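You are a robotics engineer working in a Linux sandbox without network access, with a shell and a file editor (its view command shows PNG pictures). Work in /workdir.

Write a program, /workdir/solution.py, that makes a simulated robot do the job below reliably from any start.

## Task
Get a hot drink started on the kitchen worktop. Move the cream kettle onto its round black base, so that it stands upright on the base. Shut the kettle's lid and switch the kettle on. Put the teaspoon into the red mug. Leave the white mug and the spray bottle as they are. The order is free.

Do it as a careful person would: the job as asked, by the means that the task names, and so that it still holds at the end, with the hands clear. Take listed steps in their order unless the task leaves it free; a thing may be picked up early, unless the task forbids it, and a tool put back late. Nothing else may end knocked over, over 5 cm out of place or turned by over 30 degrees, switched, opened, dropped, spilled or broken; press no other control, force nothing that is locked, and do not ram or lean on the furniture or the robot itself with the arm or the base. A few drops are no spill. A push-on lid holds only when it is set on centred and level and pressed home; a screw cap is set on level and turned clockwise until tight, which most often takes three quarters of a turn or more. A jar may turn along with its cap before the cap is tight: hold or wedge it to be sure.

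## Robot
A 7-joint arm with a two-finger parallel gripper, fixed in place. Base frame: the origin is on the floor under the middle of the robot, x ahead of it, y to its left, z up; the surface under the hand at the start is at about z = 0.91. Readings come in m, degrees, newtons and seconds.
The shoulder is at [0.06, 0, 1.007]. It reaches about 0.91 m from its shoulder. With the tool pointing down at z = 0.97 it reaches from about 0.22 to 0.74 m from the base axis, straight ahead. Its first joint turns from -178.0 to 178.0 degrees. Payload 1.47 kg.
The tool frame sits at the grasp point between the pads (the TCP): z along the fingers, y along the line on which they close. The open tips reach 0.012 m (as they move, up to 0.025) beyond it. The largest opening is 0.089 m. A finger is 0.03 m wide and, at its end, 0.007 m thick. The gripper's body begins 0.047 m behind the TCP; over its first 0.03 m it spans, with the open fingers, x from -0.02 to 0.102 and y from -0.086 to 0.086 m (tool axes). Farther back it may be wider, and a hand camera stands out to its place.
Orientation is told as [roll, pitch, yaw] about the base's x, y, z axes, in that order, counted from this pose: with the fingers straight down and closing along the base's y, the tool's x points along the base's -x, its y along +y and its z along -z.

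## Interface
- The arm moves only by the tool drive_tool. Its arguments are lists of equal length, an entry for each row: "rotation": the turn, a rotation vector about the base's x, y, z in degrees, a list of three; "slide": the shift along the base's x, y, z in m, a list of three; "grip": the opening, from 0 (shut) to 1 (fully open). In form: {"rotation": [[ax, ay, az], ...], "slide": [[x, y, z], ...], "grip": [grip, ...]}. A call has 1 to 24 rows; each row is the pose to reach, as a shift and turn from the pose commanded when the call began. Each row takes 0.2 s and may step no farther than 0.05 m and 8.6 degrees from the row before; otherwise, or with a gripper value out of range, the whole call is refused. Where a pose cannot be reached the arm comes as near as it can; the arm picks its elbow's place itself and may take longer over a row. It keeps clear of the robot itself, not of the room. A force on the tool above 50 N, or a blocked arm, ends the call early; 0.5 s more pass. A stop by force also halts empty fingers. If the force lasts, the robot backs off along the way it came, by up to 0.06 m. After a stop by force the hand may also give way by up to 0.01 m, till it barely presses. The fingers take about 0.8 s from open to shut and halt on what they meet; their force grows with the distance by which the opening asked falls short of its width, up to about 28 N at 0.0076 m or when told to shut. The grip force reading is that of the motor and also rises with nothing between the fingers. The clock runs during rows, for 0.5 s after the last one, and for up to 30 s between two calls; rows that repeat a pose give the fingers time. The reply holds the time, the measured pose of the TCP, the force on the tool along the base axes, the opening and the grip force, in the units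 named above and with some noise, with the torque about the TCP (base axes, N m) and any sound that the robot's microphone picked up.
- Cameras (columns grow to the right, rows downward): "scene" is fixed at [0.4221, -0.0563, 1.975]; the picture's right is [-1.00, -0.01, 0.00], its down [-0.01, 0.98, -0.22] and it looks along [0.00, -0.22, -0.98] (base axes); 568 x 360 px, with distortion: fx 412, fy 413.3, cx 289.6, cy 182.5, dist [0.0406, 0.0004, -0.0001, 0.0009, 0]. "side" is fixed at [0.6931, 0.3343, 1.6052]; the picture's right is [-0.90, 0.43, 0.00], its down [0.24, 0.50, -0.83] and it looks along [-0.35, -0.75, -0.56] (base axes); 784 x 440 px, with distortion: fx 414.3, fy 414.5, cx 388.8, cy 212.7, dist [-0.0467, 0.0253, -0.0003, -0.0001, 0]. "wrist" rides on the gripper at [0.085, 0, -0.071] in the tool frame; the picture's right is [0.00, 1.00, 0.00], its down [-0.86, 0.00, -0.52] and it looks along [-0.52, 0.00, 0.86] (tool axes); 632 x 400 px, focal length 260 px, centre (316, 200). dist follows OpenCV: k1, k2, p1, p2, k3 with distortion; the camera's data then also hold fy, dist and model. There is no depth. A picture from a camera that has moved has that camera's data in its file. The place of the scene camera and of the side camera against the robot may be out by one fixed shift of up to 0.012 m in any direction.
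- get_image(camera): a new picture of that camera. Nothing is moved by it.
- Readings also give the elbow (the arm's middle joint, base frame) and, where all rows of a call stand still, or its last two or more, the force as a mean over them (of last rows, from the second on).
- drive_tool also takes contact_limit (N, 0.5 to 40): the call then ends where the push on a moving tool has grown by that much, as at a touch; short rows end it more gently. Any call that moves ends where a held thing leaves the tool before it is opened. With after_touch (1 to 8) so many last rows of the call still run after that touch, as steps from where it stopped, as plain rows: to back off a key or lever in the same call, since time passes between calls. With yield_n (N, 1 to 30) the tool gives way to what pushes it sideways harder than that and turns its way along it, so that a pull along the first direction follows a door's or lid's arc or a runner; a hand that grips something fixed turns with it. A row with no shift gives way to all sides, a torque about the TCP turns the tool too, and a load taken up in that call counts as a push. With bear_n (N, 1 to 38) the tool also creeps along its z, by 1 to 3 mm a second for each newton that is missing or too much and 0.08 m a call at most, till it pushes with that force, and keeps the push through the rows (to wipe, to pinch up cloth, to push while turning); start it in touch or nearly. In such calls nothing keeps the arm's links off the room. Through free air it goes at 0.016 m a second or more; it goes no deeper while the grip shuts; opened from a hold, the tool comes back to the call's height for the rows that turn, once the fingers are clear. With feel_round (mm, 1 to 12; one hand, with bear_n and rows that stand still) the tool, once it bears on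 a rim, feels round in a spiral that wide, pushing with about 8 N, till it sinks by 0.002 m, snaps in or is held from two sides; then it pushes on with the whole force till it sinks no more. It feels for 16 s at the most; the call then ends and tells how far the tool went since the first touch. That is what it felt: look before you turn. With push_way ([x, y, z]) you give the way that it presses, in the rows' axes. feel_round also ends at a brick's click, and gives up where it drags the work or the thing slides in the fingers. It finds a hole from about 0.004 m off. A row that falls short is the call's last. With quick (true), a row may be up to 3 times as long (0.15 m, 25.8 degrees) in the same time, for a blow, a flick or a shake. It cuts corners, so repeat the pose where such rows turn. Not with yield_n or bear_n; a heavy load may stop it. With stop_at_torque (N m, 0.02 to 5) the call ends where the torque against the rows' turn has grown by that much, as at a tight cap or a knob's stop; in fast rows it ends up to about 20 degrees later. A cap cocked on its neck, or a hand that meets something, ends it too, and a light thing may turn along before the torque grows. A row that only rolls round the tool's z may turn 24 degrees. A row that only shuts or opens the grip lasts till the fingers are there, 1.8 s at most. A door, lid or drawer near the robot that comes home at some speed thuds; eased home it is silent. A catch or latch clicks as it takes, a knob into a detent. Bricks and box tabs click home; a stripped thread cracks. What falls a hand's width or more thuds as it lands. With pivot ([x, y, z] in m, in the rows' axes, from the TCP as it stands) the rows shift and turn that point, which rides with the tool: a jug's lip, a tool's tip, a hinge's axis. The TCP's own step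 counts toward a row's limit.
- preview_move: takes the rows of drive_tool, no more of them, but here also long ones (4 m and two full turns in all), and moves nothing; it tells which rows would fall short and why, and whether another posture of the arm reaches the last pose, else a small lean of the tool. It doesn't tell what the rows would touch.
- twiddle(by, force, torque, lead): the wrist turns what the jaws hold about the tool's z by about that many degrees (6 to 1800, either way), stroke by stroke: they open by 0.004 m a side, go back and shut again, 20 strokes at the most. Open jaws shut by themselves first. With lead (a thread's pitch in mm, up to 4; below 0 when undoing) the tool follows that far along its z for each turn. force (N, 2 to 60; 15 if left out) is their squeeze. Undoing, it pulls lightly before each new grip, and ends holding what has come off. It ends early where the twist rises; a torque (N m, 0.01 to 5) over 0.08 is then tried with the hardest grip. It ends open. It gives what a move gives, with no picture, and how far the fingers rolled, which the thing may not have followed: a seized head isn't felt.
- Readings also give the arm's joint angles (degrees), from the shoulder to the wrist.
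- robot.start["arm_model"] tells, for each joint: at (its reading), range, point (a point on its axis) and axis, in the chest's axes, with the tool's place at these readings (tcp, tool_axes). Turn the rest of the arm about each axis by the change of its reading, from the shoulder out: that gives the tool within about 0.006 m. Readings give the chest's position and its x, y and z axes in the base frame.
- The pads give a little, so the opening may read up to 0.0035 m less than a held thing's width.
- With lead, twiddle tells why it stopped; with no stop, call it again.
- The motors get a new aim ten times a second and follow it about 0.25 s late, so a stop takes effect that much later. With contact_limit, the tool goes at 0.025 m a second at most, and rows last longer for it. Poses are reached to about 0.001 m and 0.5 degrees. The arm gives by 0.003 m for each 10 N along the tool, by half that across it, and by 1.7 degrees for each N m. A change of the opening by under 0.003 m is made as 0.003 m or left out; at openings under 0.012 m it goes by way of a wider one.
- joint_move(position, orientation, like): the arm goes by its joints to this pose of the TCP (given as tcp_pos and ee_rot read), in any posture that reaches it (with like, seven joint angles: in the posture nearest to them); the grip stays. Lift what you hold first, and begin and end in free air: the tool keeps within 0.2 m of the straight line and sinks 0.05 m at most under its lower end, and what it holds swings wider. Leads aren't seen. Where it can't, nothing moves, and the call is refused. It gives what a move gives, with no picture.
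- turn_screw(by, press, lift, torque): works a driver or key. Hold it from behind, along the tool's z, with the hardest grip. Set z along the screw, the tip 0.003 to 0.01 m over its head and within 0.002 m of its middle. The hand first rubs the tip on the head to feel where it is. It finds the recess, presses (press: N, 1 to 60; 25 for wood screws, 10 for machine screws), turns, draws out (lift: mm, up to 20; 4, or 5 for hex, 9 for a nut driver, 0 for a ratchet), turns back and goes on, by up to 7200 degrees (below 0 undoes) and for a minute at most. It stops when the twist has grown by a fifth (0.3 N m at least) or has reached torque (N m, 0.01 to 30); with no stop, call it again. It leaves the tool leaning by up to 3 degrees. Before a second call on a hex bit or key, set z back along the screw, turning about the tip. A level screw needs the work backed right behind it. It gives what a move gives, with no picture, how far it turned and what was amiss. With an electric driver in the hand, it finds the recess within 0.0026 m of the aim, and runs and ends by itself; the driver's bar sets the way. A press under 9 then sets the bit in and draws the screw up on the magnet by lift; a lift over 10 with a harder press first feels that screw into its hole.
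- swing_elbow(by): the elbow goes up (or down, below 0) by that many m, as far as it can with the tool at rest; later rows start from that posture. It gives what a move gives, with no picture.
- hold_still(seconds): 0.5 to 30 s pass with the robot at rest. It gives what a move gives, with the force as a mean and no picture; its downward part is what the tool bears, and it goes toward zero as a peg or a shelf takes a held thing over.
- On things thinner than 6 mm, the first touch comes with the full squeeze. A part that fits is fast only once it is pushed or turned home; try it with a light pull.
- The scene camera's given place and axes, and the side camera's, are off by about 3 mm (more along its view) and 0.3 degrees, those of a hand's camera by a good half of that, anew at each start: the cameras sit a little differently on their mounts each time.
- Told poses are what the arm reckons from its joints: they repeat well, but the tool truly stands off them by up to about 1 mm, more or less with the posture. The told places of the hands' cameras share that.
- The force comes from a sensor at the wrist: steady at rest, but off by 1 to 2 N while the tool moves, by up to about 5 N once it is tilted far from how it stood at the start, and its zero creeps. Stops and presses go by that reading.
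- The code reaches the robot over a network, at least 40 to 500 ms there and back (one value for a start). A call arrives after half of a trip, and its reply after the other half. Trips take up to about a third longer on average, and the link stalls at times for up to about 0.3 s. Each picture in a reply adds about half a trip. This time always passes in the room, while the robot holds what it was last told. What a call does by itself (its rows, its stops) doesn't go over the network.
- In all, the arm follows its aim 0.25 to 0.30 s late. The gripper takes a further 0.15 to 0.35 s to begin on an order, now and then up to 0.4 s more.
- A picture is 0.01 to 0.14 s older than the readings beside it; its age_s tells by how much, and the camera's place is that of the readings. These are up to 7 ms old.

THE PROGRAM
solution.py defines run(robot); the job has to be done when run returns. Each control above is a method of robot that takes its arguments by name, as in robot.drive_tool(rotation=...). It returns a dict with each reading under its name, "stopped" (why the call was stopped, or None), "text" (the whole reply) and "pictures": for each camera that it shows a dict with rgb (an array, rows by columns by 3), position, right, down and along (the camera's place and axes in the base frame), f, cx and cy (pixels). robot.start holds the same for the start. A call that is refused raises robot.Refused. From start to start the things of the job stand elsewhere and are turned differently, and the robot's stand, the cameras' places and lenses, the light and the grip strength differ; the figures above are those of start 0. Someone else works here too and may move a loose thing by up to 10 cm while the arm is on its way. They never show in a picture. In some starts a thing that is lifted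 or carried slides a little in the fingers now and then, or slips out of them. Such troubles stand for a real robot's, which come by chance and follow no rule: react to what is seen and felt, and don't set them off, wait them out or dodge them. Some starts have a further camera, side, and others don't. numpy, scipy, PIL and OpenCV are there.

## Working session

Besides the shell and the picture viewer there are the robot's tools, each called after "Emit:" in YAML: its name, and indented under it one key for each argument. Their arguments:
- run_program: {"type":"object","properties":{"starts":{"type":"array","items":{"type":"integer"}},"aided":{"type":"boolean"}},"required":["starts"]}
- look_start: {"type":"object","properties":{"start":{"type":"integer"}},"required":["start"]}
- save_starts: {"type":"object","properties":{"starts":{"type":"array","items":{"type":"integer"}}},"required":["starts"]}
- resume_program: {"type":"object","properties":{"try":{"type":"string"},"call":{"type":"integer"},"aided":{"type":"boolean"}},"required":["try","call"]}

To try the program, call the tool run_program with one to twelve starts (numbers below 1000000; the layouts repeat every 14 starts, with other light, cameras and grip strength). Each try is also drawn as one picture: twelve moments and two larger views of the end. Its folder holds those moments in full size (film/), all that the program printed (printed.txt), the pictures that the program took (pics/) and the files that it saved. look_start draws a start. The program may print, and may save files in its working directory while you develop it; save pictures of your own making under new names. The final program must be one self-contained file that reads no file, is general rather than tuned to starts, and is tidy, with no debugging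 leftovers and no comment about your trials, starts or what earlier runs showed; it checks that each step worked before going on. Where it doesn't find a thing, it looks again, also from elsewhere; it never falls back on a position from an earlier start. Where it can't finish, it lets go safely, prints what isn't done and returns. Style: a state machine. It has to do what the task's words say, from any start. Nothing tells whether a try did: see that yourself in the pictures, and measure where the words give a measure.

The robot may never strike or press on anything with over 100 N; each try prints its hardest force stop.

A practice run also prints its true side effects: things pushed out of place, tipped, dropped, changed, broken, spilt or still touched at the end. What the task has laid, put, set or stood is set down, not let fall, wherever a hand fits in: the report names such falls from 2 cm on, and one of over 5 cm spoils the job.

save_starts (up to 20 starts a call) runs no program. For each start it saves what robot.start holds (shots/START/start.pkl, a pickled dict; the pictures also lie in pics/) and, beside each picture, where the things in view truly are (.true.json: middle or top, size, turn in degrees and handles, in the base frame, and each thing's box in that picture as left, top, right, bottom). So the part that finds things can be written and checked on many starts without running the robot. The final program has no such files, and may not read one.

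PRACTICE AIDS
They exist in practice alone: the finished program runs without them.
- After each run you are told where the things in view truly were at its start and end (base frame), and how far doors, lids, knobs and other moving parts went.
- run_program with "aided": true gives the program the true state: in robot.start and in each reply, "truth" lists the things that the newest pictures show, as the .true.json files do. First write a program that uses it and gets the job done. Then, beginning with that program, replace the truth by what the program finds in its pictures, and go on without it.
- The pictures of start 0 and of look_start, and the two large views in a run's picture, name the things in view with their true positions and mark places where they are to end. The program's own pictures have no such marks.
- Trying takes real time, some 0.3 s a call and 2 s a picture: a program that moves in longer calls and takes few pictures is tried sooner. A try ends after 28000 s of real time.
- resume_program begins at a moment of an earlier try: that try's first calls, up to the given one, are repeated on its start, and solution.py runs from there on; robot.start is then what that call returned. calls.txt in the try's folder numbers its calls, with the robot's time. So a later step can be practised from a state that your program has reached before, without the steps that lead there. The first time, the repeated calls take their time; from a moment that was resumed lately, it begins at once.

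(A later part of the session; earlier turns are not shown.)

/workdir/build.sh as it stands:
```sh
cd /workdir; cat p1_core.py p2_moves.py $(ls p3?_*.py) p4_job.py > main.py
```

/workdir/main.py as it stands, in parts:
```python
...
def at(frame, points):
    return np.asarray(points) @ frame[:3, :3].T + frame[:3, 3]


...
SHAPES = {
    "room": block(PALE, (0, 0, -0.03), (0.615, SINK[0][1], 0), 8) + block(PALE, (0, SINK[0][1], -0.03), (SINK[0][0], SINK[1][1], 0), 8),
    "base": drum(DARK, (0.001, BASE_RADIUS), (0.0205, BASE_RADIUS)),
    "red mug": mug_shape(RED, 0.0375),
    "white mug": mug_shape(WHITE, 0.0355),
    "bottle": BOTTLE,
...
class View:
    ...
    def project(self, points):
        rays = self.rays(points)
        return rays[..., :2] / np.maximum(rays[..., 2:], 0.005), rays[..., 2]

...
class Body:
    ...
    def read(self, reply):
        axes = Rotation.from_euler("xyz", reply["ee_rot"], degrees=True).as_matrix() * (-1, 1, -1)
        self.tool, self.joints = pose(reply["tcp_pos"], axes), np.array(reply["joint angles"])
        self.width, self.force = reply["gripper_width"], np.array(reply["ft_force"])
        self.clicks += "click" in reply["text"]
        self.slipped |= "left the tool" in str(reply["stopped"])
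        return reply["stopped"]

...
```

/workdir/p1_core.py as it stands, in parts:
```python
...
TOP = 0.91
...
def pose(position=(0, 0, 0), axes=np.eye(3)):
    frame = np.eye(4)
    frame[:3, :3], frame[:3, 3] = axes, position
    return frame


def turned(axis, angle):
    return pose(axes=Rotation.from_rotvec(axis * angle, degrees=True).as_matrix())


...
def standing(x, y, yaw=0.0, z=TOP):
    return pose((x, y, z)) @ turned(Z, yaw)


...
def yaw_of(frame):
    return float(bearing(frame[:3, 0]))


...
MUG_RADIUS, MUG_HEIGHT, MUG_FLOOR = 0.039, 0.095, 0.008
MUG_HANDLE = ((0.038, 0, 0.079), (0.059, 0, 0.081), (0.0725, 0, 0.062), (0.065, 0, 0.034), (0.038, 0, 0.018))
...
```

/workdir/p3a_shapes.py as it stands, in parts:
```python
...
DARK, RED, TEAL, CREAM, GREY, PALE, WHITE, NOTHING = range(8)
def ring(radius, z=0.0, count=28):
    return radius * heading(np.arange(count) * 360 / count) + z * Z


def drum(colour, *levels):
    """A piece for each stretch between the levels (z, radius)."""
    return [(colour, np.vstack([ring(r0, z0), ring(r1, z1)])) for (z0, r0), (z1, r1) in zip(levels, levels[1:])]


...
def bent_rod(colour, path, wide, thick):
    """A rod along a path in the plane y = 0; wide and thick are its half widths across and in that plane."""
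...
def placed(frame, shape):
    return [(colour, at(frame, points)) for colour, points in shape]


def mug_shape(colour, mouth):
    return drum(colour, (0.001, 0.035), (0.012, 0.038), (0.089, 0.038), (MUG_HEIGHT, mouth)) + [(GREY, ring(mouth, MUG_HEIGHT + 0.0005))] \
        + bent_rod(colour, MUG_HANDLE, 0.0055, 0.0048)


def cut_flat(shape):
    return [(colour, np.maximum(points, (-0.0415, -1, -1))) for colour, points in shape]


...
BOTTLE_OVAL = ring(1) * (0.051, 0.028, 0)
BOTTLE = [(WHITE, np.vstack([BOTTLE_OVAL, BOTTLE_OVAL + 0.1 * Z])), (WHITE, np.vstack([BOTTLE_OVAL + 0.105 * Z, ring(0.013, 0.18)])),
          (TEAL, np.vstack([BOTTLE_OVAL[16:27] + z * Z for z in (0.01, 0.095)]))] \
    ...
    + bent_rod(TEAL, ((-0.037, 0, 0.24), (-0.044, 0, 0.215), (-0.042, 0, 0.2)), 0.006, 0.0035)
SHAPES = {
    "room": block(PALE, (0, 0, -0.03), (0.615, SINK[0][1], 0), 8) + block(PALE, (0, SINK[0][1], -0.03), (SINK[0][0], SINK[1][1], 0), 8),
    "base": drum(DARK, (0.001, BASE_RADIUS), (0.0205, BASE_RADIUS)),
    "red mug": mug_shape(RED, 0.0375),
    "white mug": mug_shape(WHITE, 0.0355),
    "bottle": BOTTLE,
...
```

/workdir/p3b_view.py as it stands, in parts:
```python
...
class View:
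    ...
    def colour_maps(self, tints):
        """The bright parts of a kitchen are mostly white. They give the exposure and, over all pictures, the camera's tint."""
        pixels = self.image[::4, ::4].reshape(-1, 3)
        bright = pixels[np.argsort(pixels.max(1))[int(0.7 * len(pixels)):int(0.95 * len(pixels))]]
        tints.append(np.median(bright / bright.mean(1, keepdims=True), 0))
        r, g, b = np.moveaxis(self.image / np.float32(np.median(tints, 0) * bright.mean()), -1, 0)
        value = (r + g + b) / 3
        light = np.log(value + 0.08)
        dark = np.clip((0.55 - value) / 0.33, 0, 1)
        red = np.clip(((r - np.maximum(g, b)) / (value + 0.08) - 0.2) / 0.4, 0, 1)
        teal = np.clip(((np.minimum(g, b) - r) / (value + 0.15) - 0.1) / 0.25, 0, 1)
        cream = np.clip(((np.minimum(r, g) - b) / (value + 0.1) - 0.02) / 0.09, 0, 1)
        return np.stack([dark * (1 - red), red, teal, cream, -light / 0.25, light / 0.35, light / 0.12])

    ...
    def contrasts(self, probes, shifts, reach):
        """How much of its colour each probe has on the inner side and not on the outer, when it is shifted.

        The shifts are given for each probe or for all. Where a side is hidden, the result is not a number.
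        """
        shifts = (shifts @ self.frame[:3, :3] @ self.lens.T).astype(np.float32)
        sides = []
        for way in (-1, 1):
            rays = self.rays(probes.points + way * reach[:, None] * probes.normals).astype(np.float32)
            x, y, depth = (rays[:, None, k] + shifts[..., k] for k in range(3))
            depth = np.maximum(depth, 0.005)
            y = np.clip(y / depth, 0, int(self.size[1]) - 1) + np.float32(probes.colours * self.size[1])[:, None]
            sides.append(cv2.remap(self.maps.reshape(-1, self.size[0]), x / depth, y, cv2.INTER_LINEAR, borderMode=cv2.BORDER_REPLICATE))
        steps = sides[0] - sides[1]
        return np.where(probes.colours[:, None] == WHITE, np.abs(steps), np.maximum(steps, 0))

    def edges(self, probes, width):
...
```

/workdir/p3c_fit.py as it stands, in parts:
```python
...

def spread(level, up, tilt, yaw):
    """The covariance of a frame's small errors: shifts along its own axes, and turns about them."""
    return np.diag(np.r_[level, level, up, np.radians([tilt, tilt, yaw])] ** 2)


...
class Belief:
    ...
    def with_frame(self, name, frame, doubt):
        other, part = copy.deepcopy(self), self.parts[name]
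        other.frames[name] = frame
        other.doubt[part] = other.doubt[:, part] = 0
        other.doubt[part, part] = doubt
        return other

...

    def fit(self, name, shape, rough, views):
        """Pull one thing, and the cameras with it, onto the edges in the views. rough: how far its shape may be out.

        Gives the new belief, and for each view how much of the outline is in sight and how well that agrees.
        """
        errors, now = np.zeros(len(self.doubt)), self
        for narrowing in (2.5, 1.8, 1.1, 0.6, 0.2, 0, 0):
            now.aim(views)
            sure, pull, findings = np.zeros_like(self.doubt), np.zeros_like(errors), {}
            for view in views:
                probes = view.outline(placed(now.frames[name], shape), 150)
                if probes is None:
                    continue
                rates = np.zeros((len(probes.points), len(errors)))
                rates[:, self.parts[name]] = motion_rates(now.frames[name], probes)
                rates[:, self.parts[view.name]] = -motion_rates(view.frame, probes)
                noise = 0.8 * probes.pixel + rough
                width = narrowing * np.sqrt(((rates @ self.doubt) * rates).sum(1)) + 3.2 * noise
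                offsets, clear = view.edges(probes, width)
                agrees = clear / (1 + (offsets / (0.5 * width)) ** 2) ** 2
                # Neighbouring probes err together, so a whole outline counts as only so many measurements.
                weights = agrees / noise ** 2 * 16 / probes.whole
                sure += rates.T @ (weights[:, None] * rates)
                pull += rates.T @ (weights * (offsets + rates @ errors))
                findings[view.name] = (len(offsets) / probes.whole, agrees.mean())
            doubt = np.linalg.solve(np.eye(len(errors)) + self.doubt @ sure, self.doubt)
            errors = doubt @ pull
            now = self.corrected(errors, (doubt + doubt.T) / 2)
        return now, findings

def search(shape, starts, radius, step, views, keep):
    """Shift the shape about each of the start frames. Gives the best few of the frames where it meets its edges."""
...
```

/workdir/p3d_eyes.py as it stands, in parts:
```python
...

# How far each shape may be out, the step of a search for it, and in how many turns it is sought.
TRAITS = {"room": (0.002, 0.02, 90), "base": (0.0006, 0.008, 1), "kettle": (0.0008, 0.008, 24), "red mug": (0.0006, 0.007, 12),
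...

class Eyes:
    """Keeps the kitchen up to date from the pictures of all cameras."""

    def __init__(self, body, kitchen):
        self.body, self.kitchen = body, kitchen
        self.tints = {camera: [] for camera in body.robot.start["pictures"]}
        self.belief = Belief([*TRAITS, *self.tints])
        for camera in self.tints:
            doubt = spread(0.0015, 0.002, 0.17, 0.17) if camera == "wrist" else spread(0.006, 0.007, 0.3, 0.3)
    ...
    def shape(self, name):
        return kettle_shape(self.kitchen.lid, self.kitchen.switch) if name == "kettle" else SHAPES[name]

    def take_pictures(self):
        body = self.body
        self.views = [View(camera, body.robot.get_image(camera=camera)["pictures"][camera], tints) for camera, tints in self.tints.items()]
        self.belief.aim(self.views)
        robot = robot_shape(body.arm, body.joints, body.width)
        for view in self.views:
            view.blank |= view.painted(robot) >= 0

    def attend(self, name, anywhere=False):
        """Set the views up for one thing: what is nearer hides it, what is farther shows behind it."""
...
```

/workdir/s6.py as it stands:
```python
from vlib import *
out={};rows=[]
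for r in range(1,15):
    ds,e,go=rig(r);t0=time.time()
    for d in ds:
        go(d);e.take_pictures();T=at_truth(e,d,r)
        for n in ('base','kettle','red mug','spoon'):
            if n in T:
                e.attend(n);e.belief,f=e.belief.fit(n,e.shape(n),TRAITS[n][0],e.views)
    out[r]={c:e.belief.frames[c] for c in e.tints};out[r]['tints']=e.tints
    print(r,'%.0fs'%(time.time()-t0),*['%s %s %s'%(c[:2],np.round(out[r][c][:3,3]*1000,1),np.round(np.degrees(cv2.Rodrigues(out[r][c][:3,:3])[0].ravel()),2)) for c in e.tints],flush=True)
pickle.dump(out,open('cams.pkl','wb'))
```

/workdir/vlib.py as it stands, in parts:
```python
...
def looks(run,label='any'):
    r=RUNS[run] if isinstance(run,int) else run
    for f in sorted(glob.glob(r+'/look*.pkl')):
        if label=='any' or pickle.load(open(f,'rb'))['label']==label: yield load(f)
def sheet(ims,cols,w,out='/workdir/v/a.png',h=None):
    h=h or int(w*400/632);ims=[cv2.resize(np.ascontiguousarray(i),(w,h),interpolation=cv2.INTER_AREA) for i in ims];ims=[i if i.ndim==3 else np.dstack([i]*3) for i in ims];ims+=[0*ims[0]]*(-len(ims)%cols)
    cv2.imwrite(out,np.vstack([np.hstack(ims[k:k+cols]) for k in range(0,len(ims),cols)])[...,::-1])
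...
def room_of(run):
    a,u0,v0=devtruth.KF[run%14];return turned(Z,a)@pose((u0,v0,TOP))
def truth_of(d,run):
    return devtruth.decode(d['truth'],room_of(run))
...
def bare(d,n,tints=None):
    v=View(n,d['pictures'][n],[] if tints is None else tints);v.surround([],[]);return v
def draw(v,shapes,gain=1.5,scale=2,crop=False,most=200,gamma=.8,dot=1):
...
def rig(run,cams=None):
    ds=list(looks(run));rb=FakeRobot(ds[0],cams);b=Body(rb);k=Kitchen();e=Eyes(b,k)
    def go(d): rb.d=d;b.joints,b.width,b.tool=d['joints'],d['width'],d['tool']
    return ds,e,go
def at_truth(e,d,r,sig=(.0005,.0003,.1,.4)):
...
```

```bash
cd /workdir && python - <<'E'
s=open('/workdir/p3c_fit.py').read()
s=s.replace("def fit(self, name, shape, rough, views):","def fit(self, name, shape, views):").replace(" rough: how far its shape may be out.","").replace("0.8 * probes.pixel + rough","0.8 * probes.pixel + TRAITS[name].rough").replace("* 16 / probes.whole","* TRAITS[name].worth / probes.whole")
s=s.replace('''def spread(''','''# How far a shape may be out; as how many measurements its outline counts; the step and number of turns of a search for it.
Traits = namedtuple("Traits", "rough worth step turns")
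TRAITS = {"room": Traits(0.0015, 3, 0.02, 90), "base": Traits(0.0006, 10, 0.008, 1), "red mug": Traits(0.0006, 10, 0.007, 12),
          "kettle": Traits(0.0008, 20, 0.008, 24), "bottle": Traits(0.0015, 4, 0.009, 12), "white mug": Traits(0.0008, 5, 0.006, 8),
          "spoon": Traits(0.0005, 10, 0.004, 36)}


def spread(''',1)
open('/workdir/p3c_fit.py','w').write(s)
s=open('/workdir/p3d_eyes.py').read()
a=s.index("# How far each");b=s.index("class Eyes");s=s[:a]+s[b:]
open('/workdir/p3d_eyes.py','w').write(s)
E
sed -i 's/,TRAITS\[n\]\[0\],e.views/,e.views/' s6.py; sh build.sh; cat > s10.py <<'E'
from vlib import *
import sys
for cams in (('scene','wrist'),):
  for r in range(1,15):
    ds,e,go=rig(r,cams);d=ds[0];go(d);e.take_pictures();T=truth_of(d,r);T.setdefault('bottle',room_of(r)@standing(.48,.596,-90,0))
    e.attend('room',True)
    starts=[turned(Z,yaw)@pose((0.33,v,TOP)) for yaw in np.arange(0,360,4) for v in (-.9,-.6,-.3,0,.3)]
    c=search(SHAPES['room'],starts,.15,.02,e.views,1)
    e.belief,F=e.belief.with_frame('room',c[0],spread(.012,.0005,.05,1.5)).fit('room',SHAPES['room'],e.views);room=e.belief.frames['room']
    for n in list(TRAITS)[1:]:
        t0=time.time();tr=TRAITS[n];e.attend(n,True)
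        starts=[room@standing(u,v,y,0) for u in (.07,.23,.39,.55) for v in np.arange(.08,.9,.16) for y in np.arange(tr.turns)*360/tr.turns]
        c=search(e.shape(n),starts,.08,tr.step,e.views,4);t1=time.time()-t0;out=[];B=[];b0=e.belief
        for f in c:
            e.belief=b0.with_frame(n,f,spread(tr.step,.0003,.05,min(20,180/tr.turns)));e.attend(n)
            b,F=e.belief.fit(n,e.shape(n),e.views)
            E=np.linalg.inv(T.get(n,np.eye(4)))@b.frames[n];good=np.linalg.norm(E[:2,3])<.02
            out.append('[%s] %s'%('%d,%d,%d'%(*E[:2,3]*1000,yaw_of(E)) if good else 'x',' '.join('%.1f/%.2f'%x for x in F.values())));B.append((good,b))
        e.belief=next((b for g,b in B if g),b0)
        print(r,n[:6],'%.0fs'%t1,*out[:3],sep='  ',flush=True)
E
OMP_NUM_THREADS=1 python s10.py | sort -k2,2 -s
```

```text
1  base  0s  [-1,-3,-43] 1.0/0.80 1.0/0.81  [x] 1.0/0.27 0.7/0.20
2  base  0s  [0,6,0] 1.0/0.73 0.5/0.70  [x] 0.6/0.32
3  base  0s  [-1,-3,-44] 0.9/0.82 1.0/0.74  [x] 0.5/0.47 0.4/0.01
4  base  0s  [1,1,0] 0.3/0.83 1.0/0.87  [x] 1.0/0.19 0.7/0.39  [x] 1.0/0.30 0.3/0.00
5  base  0s  [7,-8,-43] 0.7/0.89  [x] 0.7/0.26  [x] 0.5/0.28
6  base  0s  [-2,-2,0] 0.1/0.79 1.0/0.95  [x] 0.7/0.38 1.0/0.04
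7  base  0s  [0,-1,-41] 1.0/0.81 1.0/0.85
8  base  0s  [1,-1,-45] 1.0/0.83 0.6/0.87  [x] 0.7/0.40 0.7/0.06  [x] 1.0/0.41
9  base  0s  [-2,0,-44] 0.7/0.94 0.8/0.88  [x] 1.0/0.24  [x] 0.5/0.47 1.0/0.12
10  base  0s  [x] 1.0/0.28 0.5/0.24
11  base  0s  [-1,0,-90] 1.0/0.85 1.0/0.75  [x] 1.0/0.13 0.9/0.38  [x] 1.0/0.31 1.0/0.22
12  base  0s  [0,-1,-46] 1.0/0.80 0.7/0.81  [x] 0.9/0.20 0.2/0.06
13  base  0s  [-2,-3,-44] 1.0/0.81 1.0/0.86  [x] 0.3/0.54 0.3/0.00  [x] 0.4/0.20 0.8/0.22
14  base  0s  [1,3,-42] 1.0/0.87 0.4/0.90  [x] 0.3/0.29
1  bottle  1s  [x] 1.0/0.31 0.6/0.34  [x] 1.0/0.25 0.6/0.29  [x] 1.0/0.22 0.7/0.28
2  bottle  1s  [x] 1.0/0.33 1.0/0.23  [x] 1.0/0.27 1.0/0.28  [-1,-4,1] 0.4/0.45 0.7/0.60
3  bottle  1s  [1,-1,-177] 0.5/0.67 0.7/0.58  [0,-3,-116] 0.5/0.51 0.7/0.57  [3,-2,-62] 0.6/0.30 0.7/0.36
4  bottle  1s  [-1,-1,-153] 0.4/0.46 0.8/0.68  [0,0,157] 0.5/0.49 0.9/0.52  [x] 1.0/0.44 0.7/0.26
5  bottle  0s  [x] 0.8/0.39 1.0/0.21  [x] 1.0/0.32 1.0/0.27  [x] 1.0/0.29 0.9/0.26
6  bottle  1s  [2,-2,177] 0.8/0.59 0.9/0.58  [4,-3,-2] 0.9/0.58 0.9/0.55  [1,-2,-134] 0.7/0.43 0.9/0.50
7  bottle  0s  [x] 1.0/0.30 0.4/0.33  [x] 1.0/0.27 0.9/0.25  [x] 1.0/0.22 0.3/0.29
8  bottle  0s  [x] 1.0/0.37 0.7/0.35  [x] 1.0/0.29 0.9/0.24  [x] 1.0/0.24 0.4/0.36
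9  bottle  0s  [x] 1.0/0.51 1.0/0.28  [x] 1.0/0.26 1.0/0.17  [x] 1.0/0.28 0.9/0.24
10  bottle  0s  [3,1,-175] 0.5/0.68 0.7/0.66  [1,2,-123] 0.5/0.36 0.7/0.62  [x] 0.9/0.46 1.0/0.34
11  bottle  1s  [x] 1.0/0.41 0.3/0.61  [0,-2,-3] 1.0/0.61  [-3,-2,177] 1.0/0.52
12  bottle  0s  [1,0,-176] 1.0/0.56 0.5/0.61  [x] 0.8/0.27 0.5/0.52  [0,1,0] 1.0/0.57 0.6/0.41
13  bottle  1s  [x] 1.0/0.22 1.0/0.25  [x] 0.4/0.38 0.5/0.34  [x] 1.0/0.33 1.0/0.22
14  bottle  0s  [x] 0.6/0.39 0.7/0.16  [x] 1.0/0.30 1.0/0.29  [x] 0.9/0.13 1.0/0.16
1  kettle  1s  [2,0,0] 0.8/0.61 0.6/0.75  [3,0,74] 0.7/0.44 0.4/0.61  [3,0,128] 0.8/0.35 0.3/0.73
2  kettle  1s  [-1,2,0] 1.0/0.48 0.4/0.72  [-1,2,-57] 1.0/0.23 0.4/0.55  [-1,3,-130] 1.0/0.20 0.5/0.45
3  kettle  1s  [4,-2,1] 0.8/0.66 0.3/0.64  [4,-2,147] 0.5/0.53 0.4/0.52  [4,-2,67] 0.5/0.48 0.3/0.54
4  kettle  1s  [0,0,0] 1.0/0.54 0.6/0.79  [0,0,-47] 0.9/0.33 0.6/0.47  [0,0,-108] 0.9/0.31 0.4/0.58
5  kettle  1s  [2,0,1] 0.7/0.54 0.5/0.47  [4,-1,85] 0.4/0.32 0.5/0.41  [4,0,152] 0.5/0.34 0.8/0.29
6  kettle  1s  [3,4,0] 1.0/0.65 0.9/0.77  [4,4,-161] 0.6/0.37 0.8/0.52  [4,4,63] 1.0/0.31 0.7/0.44
7  kettle  1s  [0,0,0] 1.0/0.75 0.9/0.61  [0,0,142] 1.0/0.41 0.8/0.47  [0,0,94] 1.0/0.35 0.8/0.39
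8  kettle  1s  [0,-1,0] 0.9/0.61 0.8/0.71  [0,-1,150] 0.9/0.42 0.8/0.48  [0,-1,85] 0.6/0.43 0.9/0.49
9  kettle  1s  [1,-1,0] 0.6/0.49 1.0/0.71  [2,-1,87] 0.4/0.24 0.9/0.41  [1,-2,153] 0.4/0.21 0.9/0.46
10  kettle  1s  [0,4,0] 0.7/0.66 0.3/0.72  [2,3,156] 0.4/0.41 0.3/0.53  [0,2,-143] 0.5/0.37 0.2/0.69
11  kettle  1s  [0,-2,0] 1.0/0.63 0.6/0.64  [0,-1,67] 1.0/0.44 0.6/0.47  [2,-1,-111] 1.0/0.34 0.5/0.45
12  kettle  1s  [0,0,0] 0.8/0.57 0.7/0.54  [0,0,77] 0.6/0.41 0.6/0.47  [0,0,121] 0.8/0.37 0.6/0.50
13  kettle  1s  [5,2,-179] 0.3/0.54 0.2/0.46  [2,4,0] 0.6/0.66 0.3/0.67  [4,3,-128] 0.4/0.42 0.4/0.33
14  kettle  1s  [1,0,-1] 0.7/0.66 0.6/0.83  [4,0,179] 0.4/0.37 0.5/0.58  [4,0,73] 0.6/0.26 0.5/0.50
1  red mu  1s  [0,1,0] 1.0/0.70 1.0/0.69  [0,1,140] 1.0/0.51 1.0/0.65  [0,0,-156] 1.0/0.46 1.0/0.64
2  red mu  1s  [0,-2,0] 1.0/0.59 1.0/0.59  [0,-1,111] 1.0/0.41 1.0/0.52  [0,-2,165] 1.0/0.49 0.9/0.47
3  red mu  1s  [3,4,-1] 1.0/0.66 0.1/0.45  [5,3,86] 1.0/0.45 0.1/0.38  [5,3,-122] 1.0/0.48 0.1/0.41
4  red mu  1s  [1,-2,2] 1.0/0.38 1.0/0.68  [0,-1,60] 1.0/0.14 1.0/0.53  [0,-3,-121] 1.0/0.23 1.0/0.50
5  red mu  0s  [-3,2,-2] 1.0/0.47 1.0/0.70  [-4,2,-92] 1.0/0.25 1.0/0.57  [-4,2,87] 1.0/0.26 1.0/0.59
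6  red mu  1s  [0,4,0] 1.0/0.53 0.9/0.70  [0,3,-61] 1.0/0.40 0.7/0.64  [0,3,-121] 1.0/0.40 0.8/0.58
7  red mu  1s  [3,2,130] 1.0/0.48 1.0/0.58  [3,2,-51] 1.0/0.48 1.0/0.58  [3,2,-173] 1.0/0.38 1.0/0.54
8  red mu  0s  [0,3,0] 1.0/0.62 0.4/0.76  [0,1,118] 1.0/0.47 0.2/0.70  [0,1,-90] 1.0/0.47 0.2/0.70
9  red mu  0s  [1,1,0] 1.0/0.57 1.0/0.63  [2,1,143] 1.0/0.43 1.0/0.56  [2,1,-66] 1.0/0.41 1.0/0.54
10  red mu  1s  [6,-1,0] 1.0/0.33 0.4/0.61  [-8,-11,-145] 1.0/0.25 0.1/0.17  [-8,-9,95] 1.0/0.22 0.1/0.15
11  red mu  1s  [0,-1,0] 1.0/0.72 0.6/0.64  [0,-1,144] 1.0/0.56 0.5/0.63  [0,-1,84] 1.0/0.58 0.5/0.52
12  red mu  1s  [1,-1,0] 1.0/0.63 1.0/0.42  [1,-1,100] 1.0/0.47 1.0/0.31  [1,-1,162] 1.0/0.47 1.0/0.43
13  red mu  1s  [4,-1,0] 1.0/0.53 1.0/0.69  [4,0,-87] 1.0/0.38 1.0/0.63  [4,0,64] 1.0/0.38 1.0/0.60
14  red mu  1s  [0,0,0] 1.0/0.55 1.0/0.69  [0,1,59] 1.0/0.43 1.0/0.61  [0,0,-151] 1.0/0.39 1.0/0.62
1  spoon  3s  [2,0,0] 1.0/0.81 1.0/0.82  [x] 1.0/0.66 1.0/0.42  [x] 1.0/0.60 0.1/0.38
2  spoon  3s  [0,0,0] 0.9/0.80 1.0/0.94  [x] 1.0/0.37 1.0/0.54  [x] 1.0/0.29 1.0/0.65
3  spoon  3s  [-6,-2,0] 1.0/0.87 0.8/0.66  [-7,-3,-176] 1.0/0.47 0.8/0.55  [x] 1.0/0.49 1.0/0.41
4  spoon  3s  [0,-1,0] 1.0/0.89 1.0/0.82  [-7,-1,171] 1.0/0.58 1.0/0.46  [x] 1.0/0.51 1.0/0.39
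5  spoon  2s  [2,-1,0] 1.0/0.88 1.0/0.81  [-1,0,-170] 1.0/0.53 1.0/0.52  [x] 1.0/0.57 1.0/0.51
6  spoon  3s  [-2,1,0] 0.2/0.94 1.0/0.85  [-13,2,169] 0.1/0.72 1.0/0.55  [x] 1.0/0.52 0.6/0.49
7  spoon  3s  [0,2,0] 1.0/0.84 1.0/0.89  [-1,2,-171] 1.0/0.50 1.0/0.47  [x] 1.0/0.50 1.0/0.47
8  spoon  2s  [0,-1,0] 1.0/0.91 1.0/0.89  [-6,-2,-168] 1.0/0.51 1.0/0.56  [x] 1.0/0.38 1.0/0.30
9  spoon  2s  [1,0,0] 1.0/0.89 0.4/0.80  [x] 1.0/0.28 1.0/0.49  [2,0,-177] 1.0/0.45 0.4/0.52
10  spoon  3s  [-2,-1,0] 1.0/0.86 1.0/0.92  [-7,-1,172] 1.0/0.57 1.0/0.53  [x] 1.0/0.42 1.0/0.44
11  spoon  2s  [2,-2,0] 1.0/0.86 1.0/0.62  [x] 1.0/0.37 1.0/0.42  [x] 1.0/0.29 1.0/0.35
12  spoon  3s  [x] 1.0/0.35 1.0/0.46  [x] 1.0/0.36 1.0/0.56  [1,2,0] 1.0/0.89
13  spoon  3s  [2,-1,0] 1.0/0.90 1.0/0.85  [x] 0.8/0.34 1.0/0.52  [-10,-3,-168] 1.0/0.46 1.0/0.49
14  spoon  2s  [-1,0,0] 1.0/0.72 1.0/0.93  [-5,0,-170] 1.0/0.46 1.0/0.45  [x] 1.0/0.57 0.6/0.50
1  white   0s  [1,-2,2] 1.0/0.68 1.0/0.65  [1,-2,-37] 1.0/0.64 1.0/0.54  [1,-1,89] 1.0/0.59 1.0/0.60
2  white   0s  [-2,-1,0] 1.0/0.67 1.0/0.67  [-2,0,-86] 1.0/0.68 1.0/0.62  [-2,0,98] 1.0/0.64 1.0/0.66
3  white   0s  [3,-6,0] 0.9/0.62 1.0/0.71  [3,-6,134] 0.9/0.57 1.0/0.70  [3,-6,-84] 0.7/0.63 1.0/0.68
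4  white   0s  [1,-1,1] 1.0/0.65 1.0/0.73  [1,-1,99] 1.0/0.59 1.0/0.70  [1,-2,58] 1.0/0.61 1.0/0.72
5  white   0s  [x] 1.0/0.74 0.8/0.64  [x] 1.0/0.78 0.8/0.63  [x] 1.0/0.75 0.9/0.60
6  white   0s  [1,-6,3] 0.7/0.60 1.0/0.69  [1,-6,58] 0.7/0.60 1.0/0.65  [2,-6,96] 0.7/0.57 1.0/0.64
7  white   0s  [x] 1.0/0.60 1.0/0.62  [x] 1.0/0.60 1.0/0.55  [x] 1.0/0.57 1.0/0.65
8  white   0s  [0,-2,2] 1.0/0.81 1.0/0.75  [0,-2,82] 1.0/0.71 1.0/0.73  [0,-2,140] 1.0/0.75 1.0/0.63
9  white   0s  [x] 1.0/0.57 1.0/0.64  [x] 1.0/0.47 1.0/0.66  [x] 1.0/0.52 1.0/0.66
10  white   0s  [x] 1.0/0.61 1.0/0.75  [x] 1.0/0.60 1.0/0.72  [x] 1.0/0.51 1.0/0.72
11  white   0s  [x] 1.0/0.52 1.0/0.60  [x] 1.0/0.58 1.0/0.61  [x] 1.0/0.54 1.0/0.52
12  white   0s  [x] 1.0/0.59 1.0/0.56  [x] 1.0/0.58 1.0/0.53  [x] 1.0/0.47 0.7/0.22
13  white   0s  [3,-3,94] 1.0/0.57 1.0/0.69  [3,-3,0] 1.0/0.58 1.0/0.72  [3,-3,-87] 1.0/0.53 1.0/0.68
14  white   0s  [0,0,3] 1.0/0.63 1.0/0.64  [0,0,57] 1.0/0.62 1.0/0.65  [0,0,91] 1.0/0.62 1.0/0.62
```

```bash
cd /workdir && cat > s11.py <<'E'
from vlib import *
ims=[]
for r in (1,3,5,7,9,10,11,13):
    ds=list(looks(r));
    print(r,[(np.round(at(np.linalg.inv(room_of(r)),t['centre']),2)[:2].tolist(),round(t['yaw']-yaw_of(room_of(r)))) for t in ds[1]['truth'] if t['name']=='mug'])
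    for d,n in ((ds[0],'scene'),(ds[0],'side'),(ds[2],'wrist')):
        F=room_of(r)@standing(.19,.53,0,0);v=bare(d,n);px,dep=v.project(F[:3,3]+.05*Z);h=int(.22/dep*v.lens[0,0])
        ims.append(np.uint8(cv2.resize(cv2.getRectSubPix(v.image,(h,h),tuple(px.tolist())),(230,230),interpolation=cv2.INTER_CUBIC).clip(0,255)))
sheet(ims,6,230,h=230)
E
OMP_NUM_THREADS=1 python s11.py
```

```text
1 [([0.35, 0.61], 219), ([0.2, 0.52], -50)]
3 [([0.08, 0.74], 183), ([0.2, 0.52], -50)]
5 [([0.07, 0.55], 91)]
7 [([0.35, 0.62], -101), ([0.2, 0.52], -50)]
9 [([0.35, 0.63], -85), ([0.2, 0.52], -50)]
10 [([0.14, 0.74], -5), ([0.2, 0.52], -50)]
11 [([0.3, 0.68], 245)]
13 [([0.23, 0.69], -36), ([0.2, 0.52], -50)]
```

View /workdir/v/a.png

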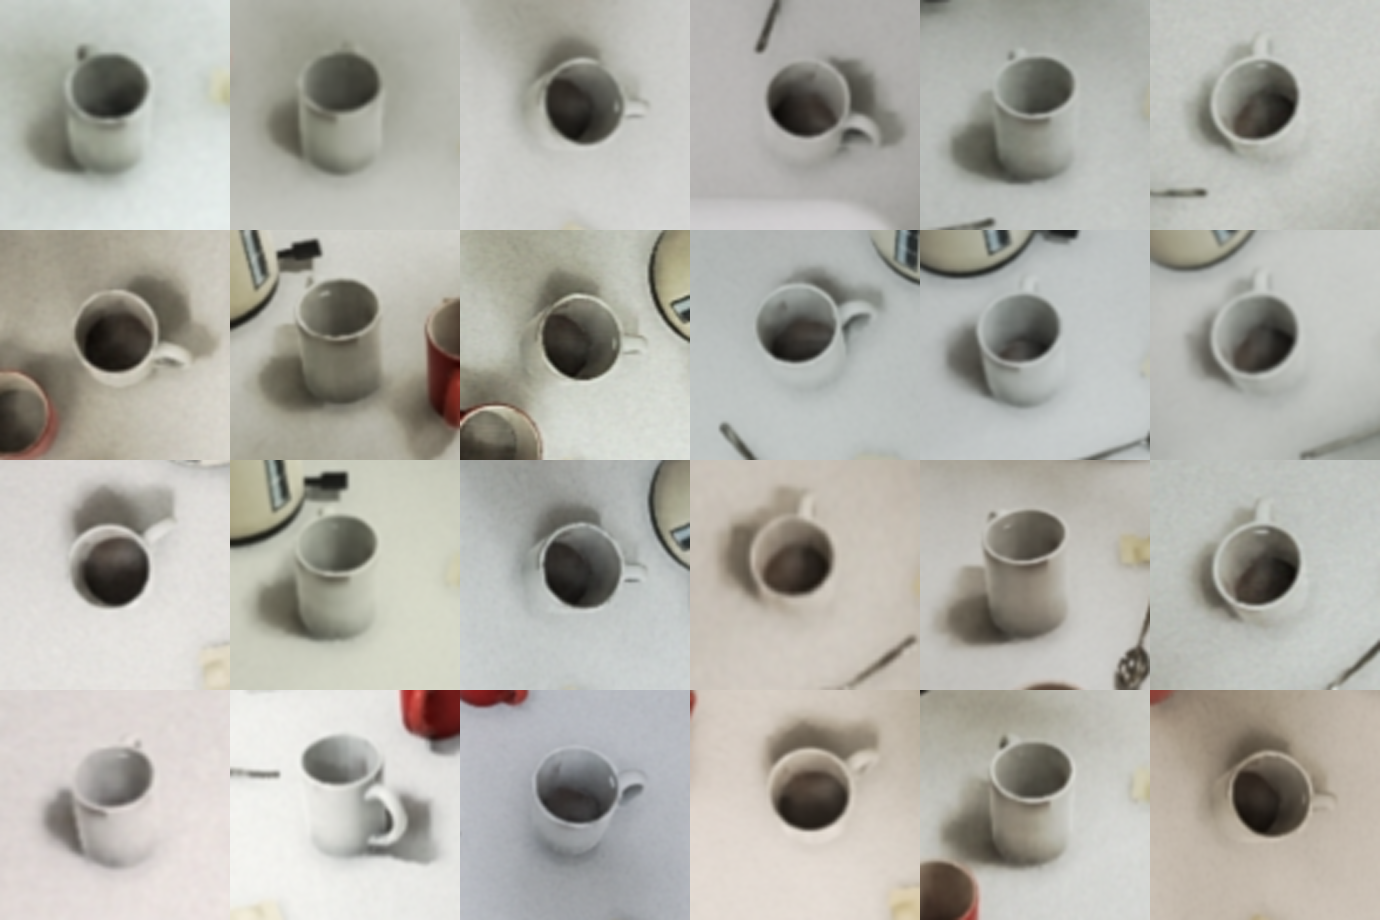

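```bash
cd /workdir && cat > s12.py <<'E'
from vlib import *
ims=[]
for r in (1,2,3,4,6,7,8,9,10,12,13,14):
    d=list(looks(r,'red mug'))[-1];T=truth_of(d,r)
    t=[t for t in d['truth'] if t['name']=='teaspoon'][0];print(r,np.round(np.array(t['centre'])-T['red mug'][:3,3],3),t['yaw'],t['tilt'],t['foot_top_z'],np.round(np.array(t['handles'][0])-T['red mug'][:3,3],3))
    for n in ('wrist','side'):
        F=T['red mug'];v=bare(d,n);px,dep=v.project(F[:3,3]+.09*Z);h=int(.2/dep*v.lens[0,0])
        ims.append(np.uint8(cv2.resize(cv2.getRectSubPix(v.image,(h,h),tuple(px.tolist())),(230,230),interpolation=cv2.INTER_CUBIC).clip(0,255)))
sheet(ims,8,230,h=230)
E
OMP_NUM_THREADS=1 python s12.py
```

```text
1 [ 0.    -0.022  0.071] 91.0 68 [0.913, 1.049] [ 0.    -0.03   0.089]
2 [0.019 0.01  0.071] -150.0 68 [0.914, 1.049] [0.026 0.014 0.089]
3 [0.011 0.006 0.067] -160.0 60 [0.913, 1.041] [0.021 0.01  0.083]
4 [0.021 0.    0.07 ] 178.0 65 [0.913, 1.046] [0.03  0.    0.087]
6 [ 0.023 -0.008  0.072] 172.0 71 [0.914, 1.051] [ 0.029 -0.009  0.091]
7 [0.02  0.006 0.071] -165.0 68 [0.914, 1.049] [0.027 0.008 0.089]
8 [0.023 0.    0.072] 180.0 69 [0.914, 1.049] [0.031 0.    0.09 ]
9 [0.018 0.009 0.07 ] -153.0 66 [0.913, 1.047] [0.025 0.013 0.088]
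10 [ 0.012 -0.018  0.07 ] 120.0 66 [0.913, 1.047] [ 0.016 -0.025  0.088]
12 [ 0.021 -0.006  0.07 ] 164.0 66 [0.913, 1.047] [ 0.029 -0.008  0.088]
13 [0.005 0.019 0.071] -107.0 67 [0.913, 1.048] [0.007 0.027 0.088]
14 [0.02  0.005 0.07 ] -166.0 66 [0.913, 1.047] [0.028 0.007 0.088]
```

View /workdir/v/a.png

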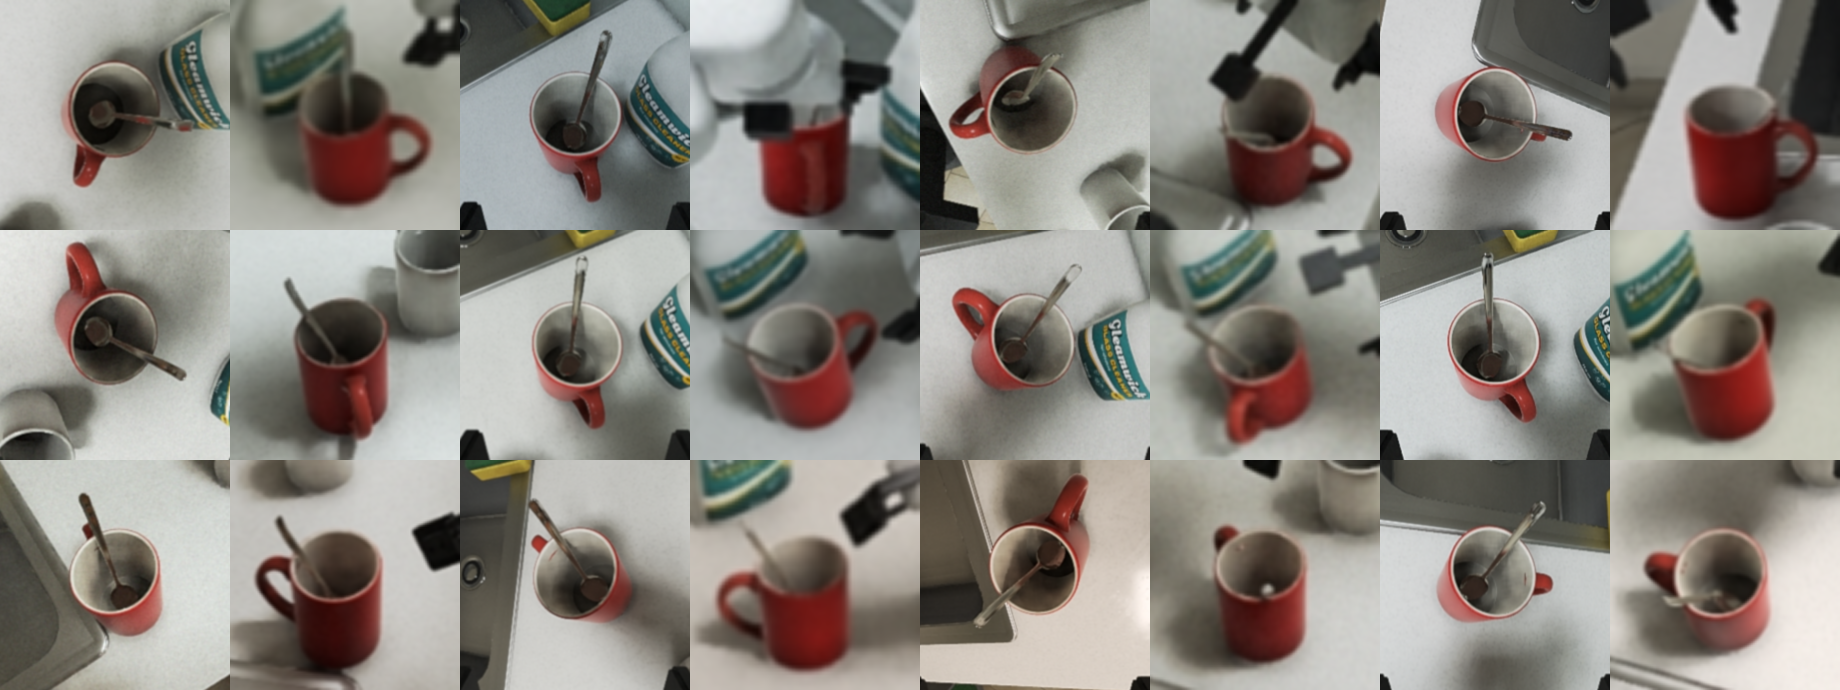

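```bash
cd /workdir && python - <<'E'
s=open('/workdir/p3c_fit.py').read()
a=s.index("# How far a shape may");b=s.index("def spread(")
s=s[:a]+'''# rough: how far the shape may be out; worth: as how many measurements its outline counts; bar: the agreement with a
# picture that speaks neither for nor against it; step and turns: how finely it is sought.
Traits = namedtuple("Traits", "rough worth bar step turns")
TRAITS = {
    "room": Traits(0.0015, 3, 0.45, 0.02, 90),
    "base": Traits(0.0006, 10, 0.5, 0.008, 1),
    "red mug": Traits(0.0006, 10, 0.3, 0.007, 18),
    "kettle": Traits(0.0008, 20, 0.42, 0.008, 24),
    "bottle": Traits(0.0015, 4, 0.25, 0.009, 12),
    "white mug": Traits(0.0008, 5, 0.5, 0.006, 18),
    "spoon": Traits(0.0005, 10, 0.6, 0.004, 36),
}


'''+s[b:]
open('/workdir/p3c_fit.py','w').write(s)
s=open('/workdir/p3a_shapes.py').read()
a=s.index("def mug_shape");b=s.index("def cut_flat")
s=s[:a]+'''def mug_shape(wall, handle, mouth):
    return drum(wall, (0.001, 0.035), (0.012, 0.0375), (0.089, 0.038), (MUG_HEIGHT, mouth + 0.001)) + [(GREY, ring(mouth, MUG_HEIGHT + 0.0005))] \\
        + bent_rod(handle, MUG_HANDLE, 0.0057, 0.005)


'''+s[b:]
s=s.replace("mug_shape(RED, 0.0375)","mug_shape(RED, RED, 0.0372)").replace("mug_shape(WHITE, 0.0355)","mug_shape(NOTHING, WHITE, 0.0355)")
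a=s.index("BOTTLE = ");b=s.index("SHAPES = {")
s=s[:a]+s[a:b].replace("WHITE","NOTHING")+s[b:]
open('/workdir/p3a_shapes.py','w').write(s)
s=open('/workdir/p3b_view.py').read()
s=s.replace('''        steps = sides[0] - sides[1]
        return np.where(probes.colours[:, None] == WHITE, np.abs(steps), np.maximum(steps, 0))
''','''        return np.maximum(sides[0] - sides[1], 0)
''').replace("light / 0.12]","light / 0.15]")
open('/workdir/p3b_view.py','w').write(s)
E
sh build.sh; sed -i "s/T.setdefault('bottle',room_of(r)@standing(.48,.596,-90,0))/T.setdefault('bottle',room_of(r)@standing(.48,.596,-90,0));T.setdefault('white mug',room_of(r)@standing(.2,.52,-50,0)@pose((-.019,0,0)))/" s10.py vlib.py; sed -i "s/list(TRAITS)\[1:\]/list(TRAITS)[1:-1]/" s10.py; OMP_NUM_THREADS=1 python s10.py | sort -k2,2 -s | grep -v -e kettle -e base;  cat > s13.py <<'E'
from vlib import *
ds,e,go=rig(10,('scene','wrist'));d=ds[0];go(d);e.take_pictures();T=at_truth(e,d,10);e.belief.frames.pop('kettle');e.attend('base',True);ims=[]
for v in e.views:
    im=draw(v,[placed(T['base'],SHAPES['base'])],1,1);im[v.hidden]=im[v.hidden]//2+(127,0,0);ims.append(im)
sheet(ims,2,600)
E
python s13.py
```

```text
1  bottle  0s  [1,0,-179] 1.0/0.41  [0,0,0] 1.0/0.50 0.3/0.28  [x] 1.0/0.33 0.3/0.15
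2  bottle  0s  [-1,-5,-89] 0.5/0.74  [-1,-5,0] 0.4/0.37 0.7/0.45  [-1,-5,115] 0.4/0.12 0.7/0.35
3  bottle  0s  [0,-3,-90] 0.2/0.51 0.2/0.47  [1,-2,-149] 0.2/0.67 0.3/0.31  [3,-4,0] 0.7/0.33 0.6/0.31
4  bottle  0s  [0,-2,-90] 0.4/0.03 0.6/0.72  [0,-2,0] 0.5/0.17 0.9/0.52  [0,-2,-149] 0.1/0.48 0.7/0.44
5  bottle  0s  [5,2,0] 0.5/0.52  [x] 0.1/0.00 0.6/0.28  [x] 0.1/0.25
6  bottle  0s  [2,-3,-120] 0.4/0.37 0.8/0.40  [4,-4,-2] 0.9/0.51 0.9/0.46  [4,-4,178] 0.8/0.40 0.8/0.31
7  bottle  0s  [0,-2,-2] 0.9/0.56 0.0/0.02  [0,-1,178] 1.0/0.38  [x] 1.0/0.23 0.2/0.27
8  bottle  0s  [x] 0.1/0.14 0.3/0.26  [x] 0.2/0.17 0.1/0.62  [x] 0.1/0.25 0.2/0.47
9  bottle  0s
10  bottle  0s  [3,2,-179] 0.3/0.40 0.3/0.34  [2,1,-120] 0.2/0.49 0.2/0.53  [3,1,-59] 0.5/0.11 0.2/0.67
11  bottle  0s  [-1,1,0] 1.0/0.61  [0,3,-122] 1.0/0.42  [x] 1.0/0.32 0.3/0.04
12  bottle  0s  [0,0,-1] 1.0/0.45 0.5/0.33  [1,0,-178] 1.0/0.35  [x] 1.0/0.24
13  bottle  0s  [8,-10,-119] 0.5/0.26  [x] 0.2/0.48  [6,-4,-1] 0.4/0.06 0.7/0.36
14  bottle  0s  [0,-2,-1] 0.4/0.27 0.2/0.37  [x] 0.8/0.18  [x] 0.3/0.11 0.4/0.14
1  red mu  1s  [0,0,1] 1.0/0.72 1.0/0.70  [1,0,161] 1.0/0.46 1.0/0.72  [1,0,-31] 1.0/0.46 1.0/0.68
2  red mu  1s  [1,-2,-47] 1.0/0.46 1.0/0.55  [0,-2,110] 1.0/0.44 1.0/0.51  [0,-3,1] 1.0/0.61 1.0/0.61
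3  red mu  1s  [3,4,-1] 1.0/0.66 0.1/0.40  [6,3,95] 1.0/0.47 0.1/0.30  [4,4,-123] 1.0/0.50 0.1/0.46
4  red mu  1s  [1,-3,2] 1.0/0.42 1.0/0.70  [0,-1,82] 1.0/0.14 1.0/0.57  [0,-3,-118] 1.0/0.25 1.0/0.56
5  red mu  1s  [-3,3,-2] 1.0/0.47 1.0/0.72  [-3,2,-70] 1.0/0.27 1.0/0.58  [-4,3,88] 1.0/0.27 1.0/0.60
6  red mu  1s  [0,4,-1] 1.0/0.55 0.8/0.72  [0,3,-60] 1.0/0.42 0.7/0.68  [0,4,97] 1.0/0.42 0.8/0.63
7  red mu  1s  [3,2,0] 1.0/0.59 1.0/0.60  [3,2,-39] 1.0/0.49 1.0/0.58  [3,2,121] 1.0/0.50 1.0/0.56
8  red mu  1s  [0,3,0] 1.0/0.66 0.4/0.75  [0,2,-79] 1.0/0.51 0.2/0.73  [0,3,119] 1.0/0.49 0.2/0.74
9  red mu  1s  [1,0,0] 1.0/0.59 1.0/0.63  [2,1,144] 1.0/0.43 1.0/0.57  [2,1,-53] 1.0/0.41 1.0/0.55
10  red mu  1s  [6,-2,1] 1.0/0.35 0.4/0.62  [-8,-10,-134] 1.0/0.27 0.1/0.17  [9,9,-8] 1.0/0.32 0.4/0.48
11  red mu  1s  [0,-1,0] 1.0/0.74 0.6/0.64  [0,-1,133] 1.0/0.60 0.5/0.57  [0,-1,-145] 1.0/0.49 0.6/0.65
12  red mu  1s  [1,-1,0] 1.0/0.61 1.0/0.44  [-1,-1,165] 1.0/0.44 1.0/0.44  [2,0,58] 1.0/0.49 1.0/0.35
13  red mu  1s  [4,0,0] 1.0/0.55 1.0/0.70  [4,0,76] 1.0/0.41 1.0/0.61  [4,0,-104] 1.0/0.36 1.0/0.61
14  red mu  1s  [0,0,1] 1.0/0.57 1.0/0.70  [0,1,60] 1.0/0.45 1.0/0.64  [0,0,-140] 1.0/0.42 1.0/0.67
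1  white   1s  [2,-1,-5] 1.0/0.83 1.0/0.67  [1,-2,-50] 1.0/0.77 1.0/0.56  [1,-2,49] 1.0/0.60 1.0/0.78
2  white   1s  [-1,0,72] 1.0/0.71 1.0/0.79  [-1,0,-6] 1.0/0.67 1.0/0.63  [-1,0,149] 1.0/0.76 1.0/0.53
3  white   1s  [3,-5,89] 1.0/0.67 1.0/0.77  [3,-6,0] 1.0/0.67 1.0/0.73  [3,-5,146] 1.0/0.64 1.0/0.71
4  white   1s  [2,0,48] 1.0/0.67 1.0/0.78  [2,0,-7] 1.0/0.73 1.0/0.63  [2,0,110] 1.0/0.59 1.0/0.70
5  white   1s  [3,-3,72] 1.0/0.67 1.0/0.66  [3,-3,5] 1.0/0.70 1.0/0.74  [3,-3,-159] 1.0/0.77 0.9/0.44
6  white   1s  [1,-4,95] 0.7/0.64 1.0/0.80  [1,-4,11] 0.7/0.63 1.0/0.77  [1,-4,50] 0.7/0.64 1.0/0.83
7  white   1s  [1,0,109] 1.0/0.71 1.0/0.73  [1,0,-2] 1.0/0.69 1.0/0.65  [1,0,58] 1.0/0.72 1.0/0.57
8  white   1s  [0,-2,94] 1.0/0.76 1.0/0.79  [0,-2,15] 1.0/0.66 1.0/0.88  [0,-2,127] 1.0/0.78 1.0/0.60
9  white   1s  [1,-1,105] 1.0/0.54 1.0/0.83  [2,-4,1] 1.0/0.57 1.0/0.78  [1,-1,147] 1.0/0.52 1.0/0.73
10  white   1s  [5,-2,87] 1.0/0.60 1.0/0.83  [4,-3,0] 1.0/0.73 1.0/0.76  [5,-2,149] 1.0/0.60 1.0/0.68
11  white   1s  [1,-1,-6] 1.0/0.68 1.0/0.70  [0,-2,70] 1.0/0.57 1.0/0.51  [1,-1,148] 1.0/0.51 1.0/0.67
12  white   1s  [2,0,-4] 1.0/0.67 1.0/0.63  [x] 1.0/0.43 0.9/0.33  [x] 1.0/0.44 0.8/0.26
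13  white   1s  [3,-2,109] 1.0/0.67 1.0/0.87  [3,-2,49] 1.0/0.67 1.0/0.66  [3,-2,0] 1.0/0.72 1.0/0.78
14  white   1s  [0,0,8] 1.0/0.69 1.0/0.77  [0,0,49] 1.0/0.63 1.0/0.80  [0,0,88] 1.0/0.65 1.0/0.72
```

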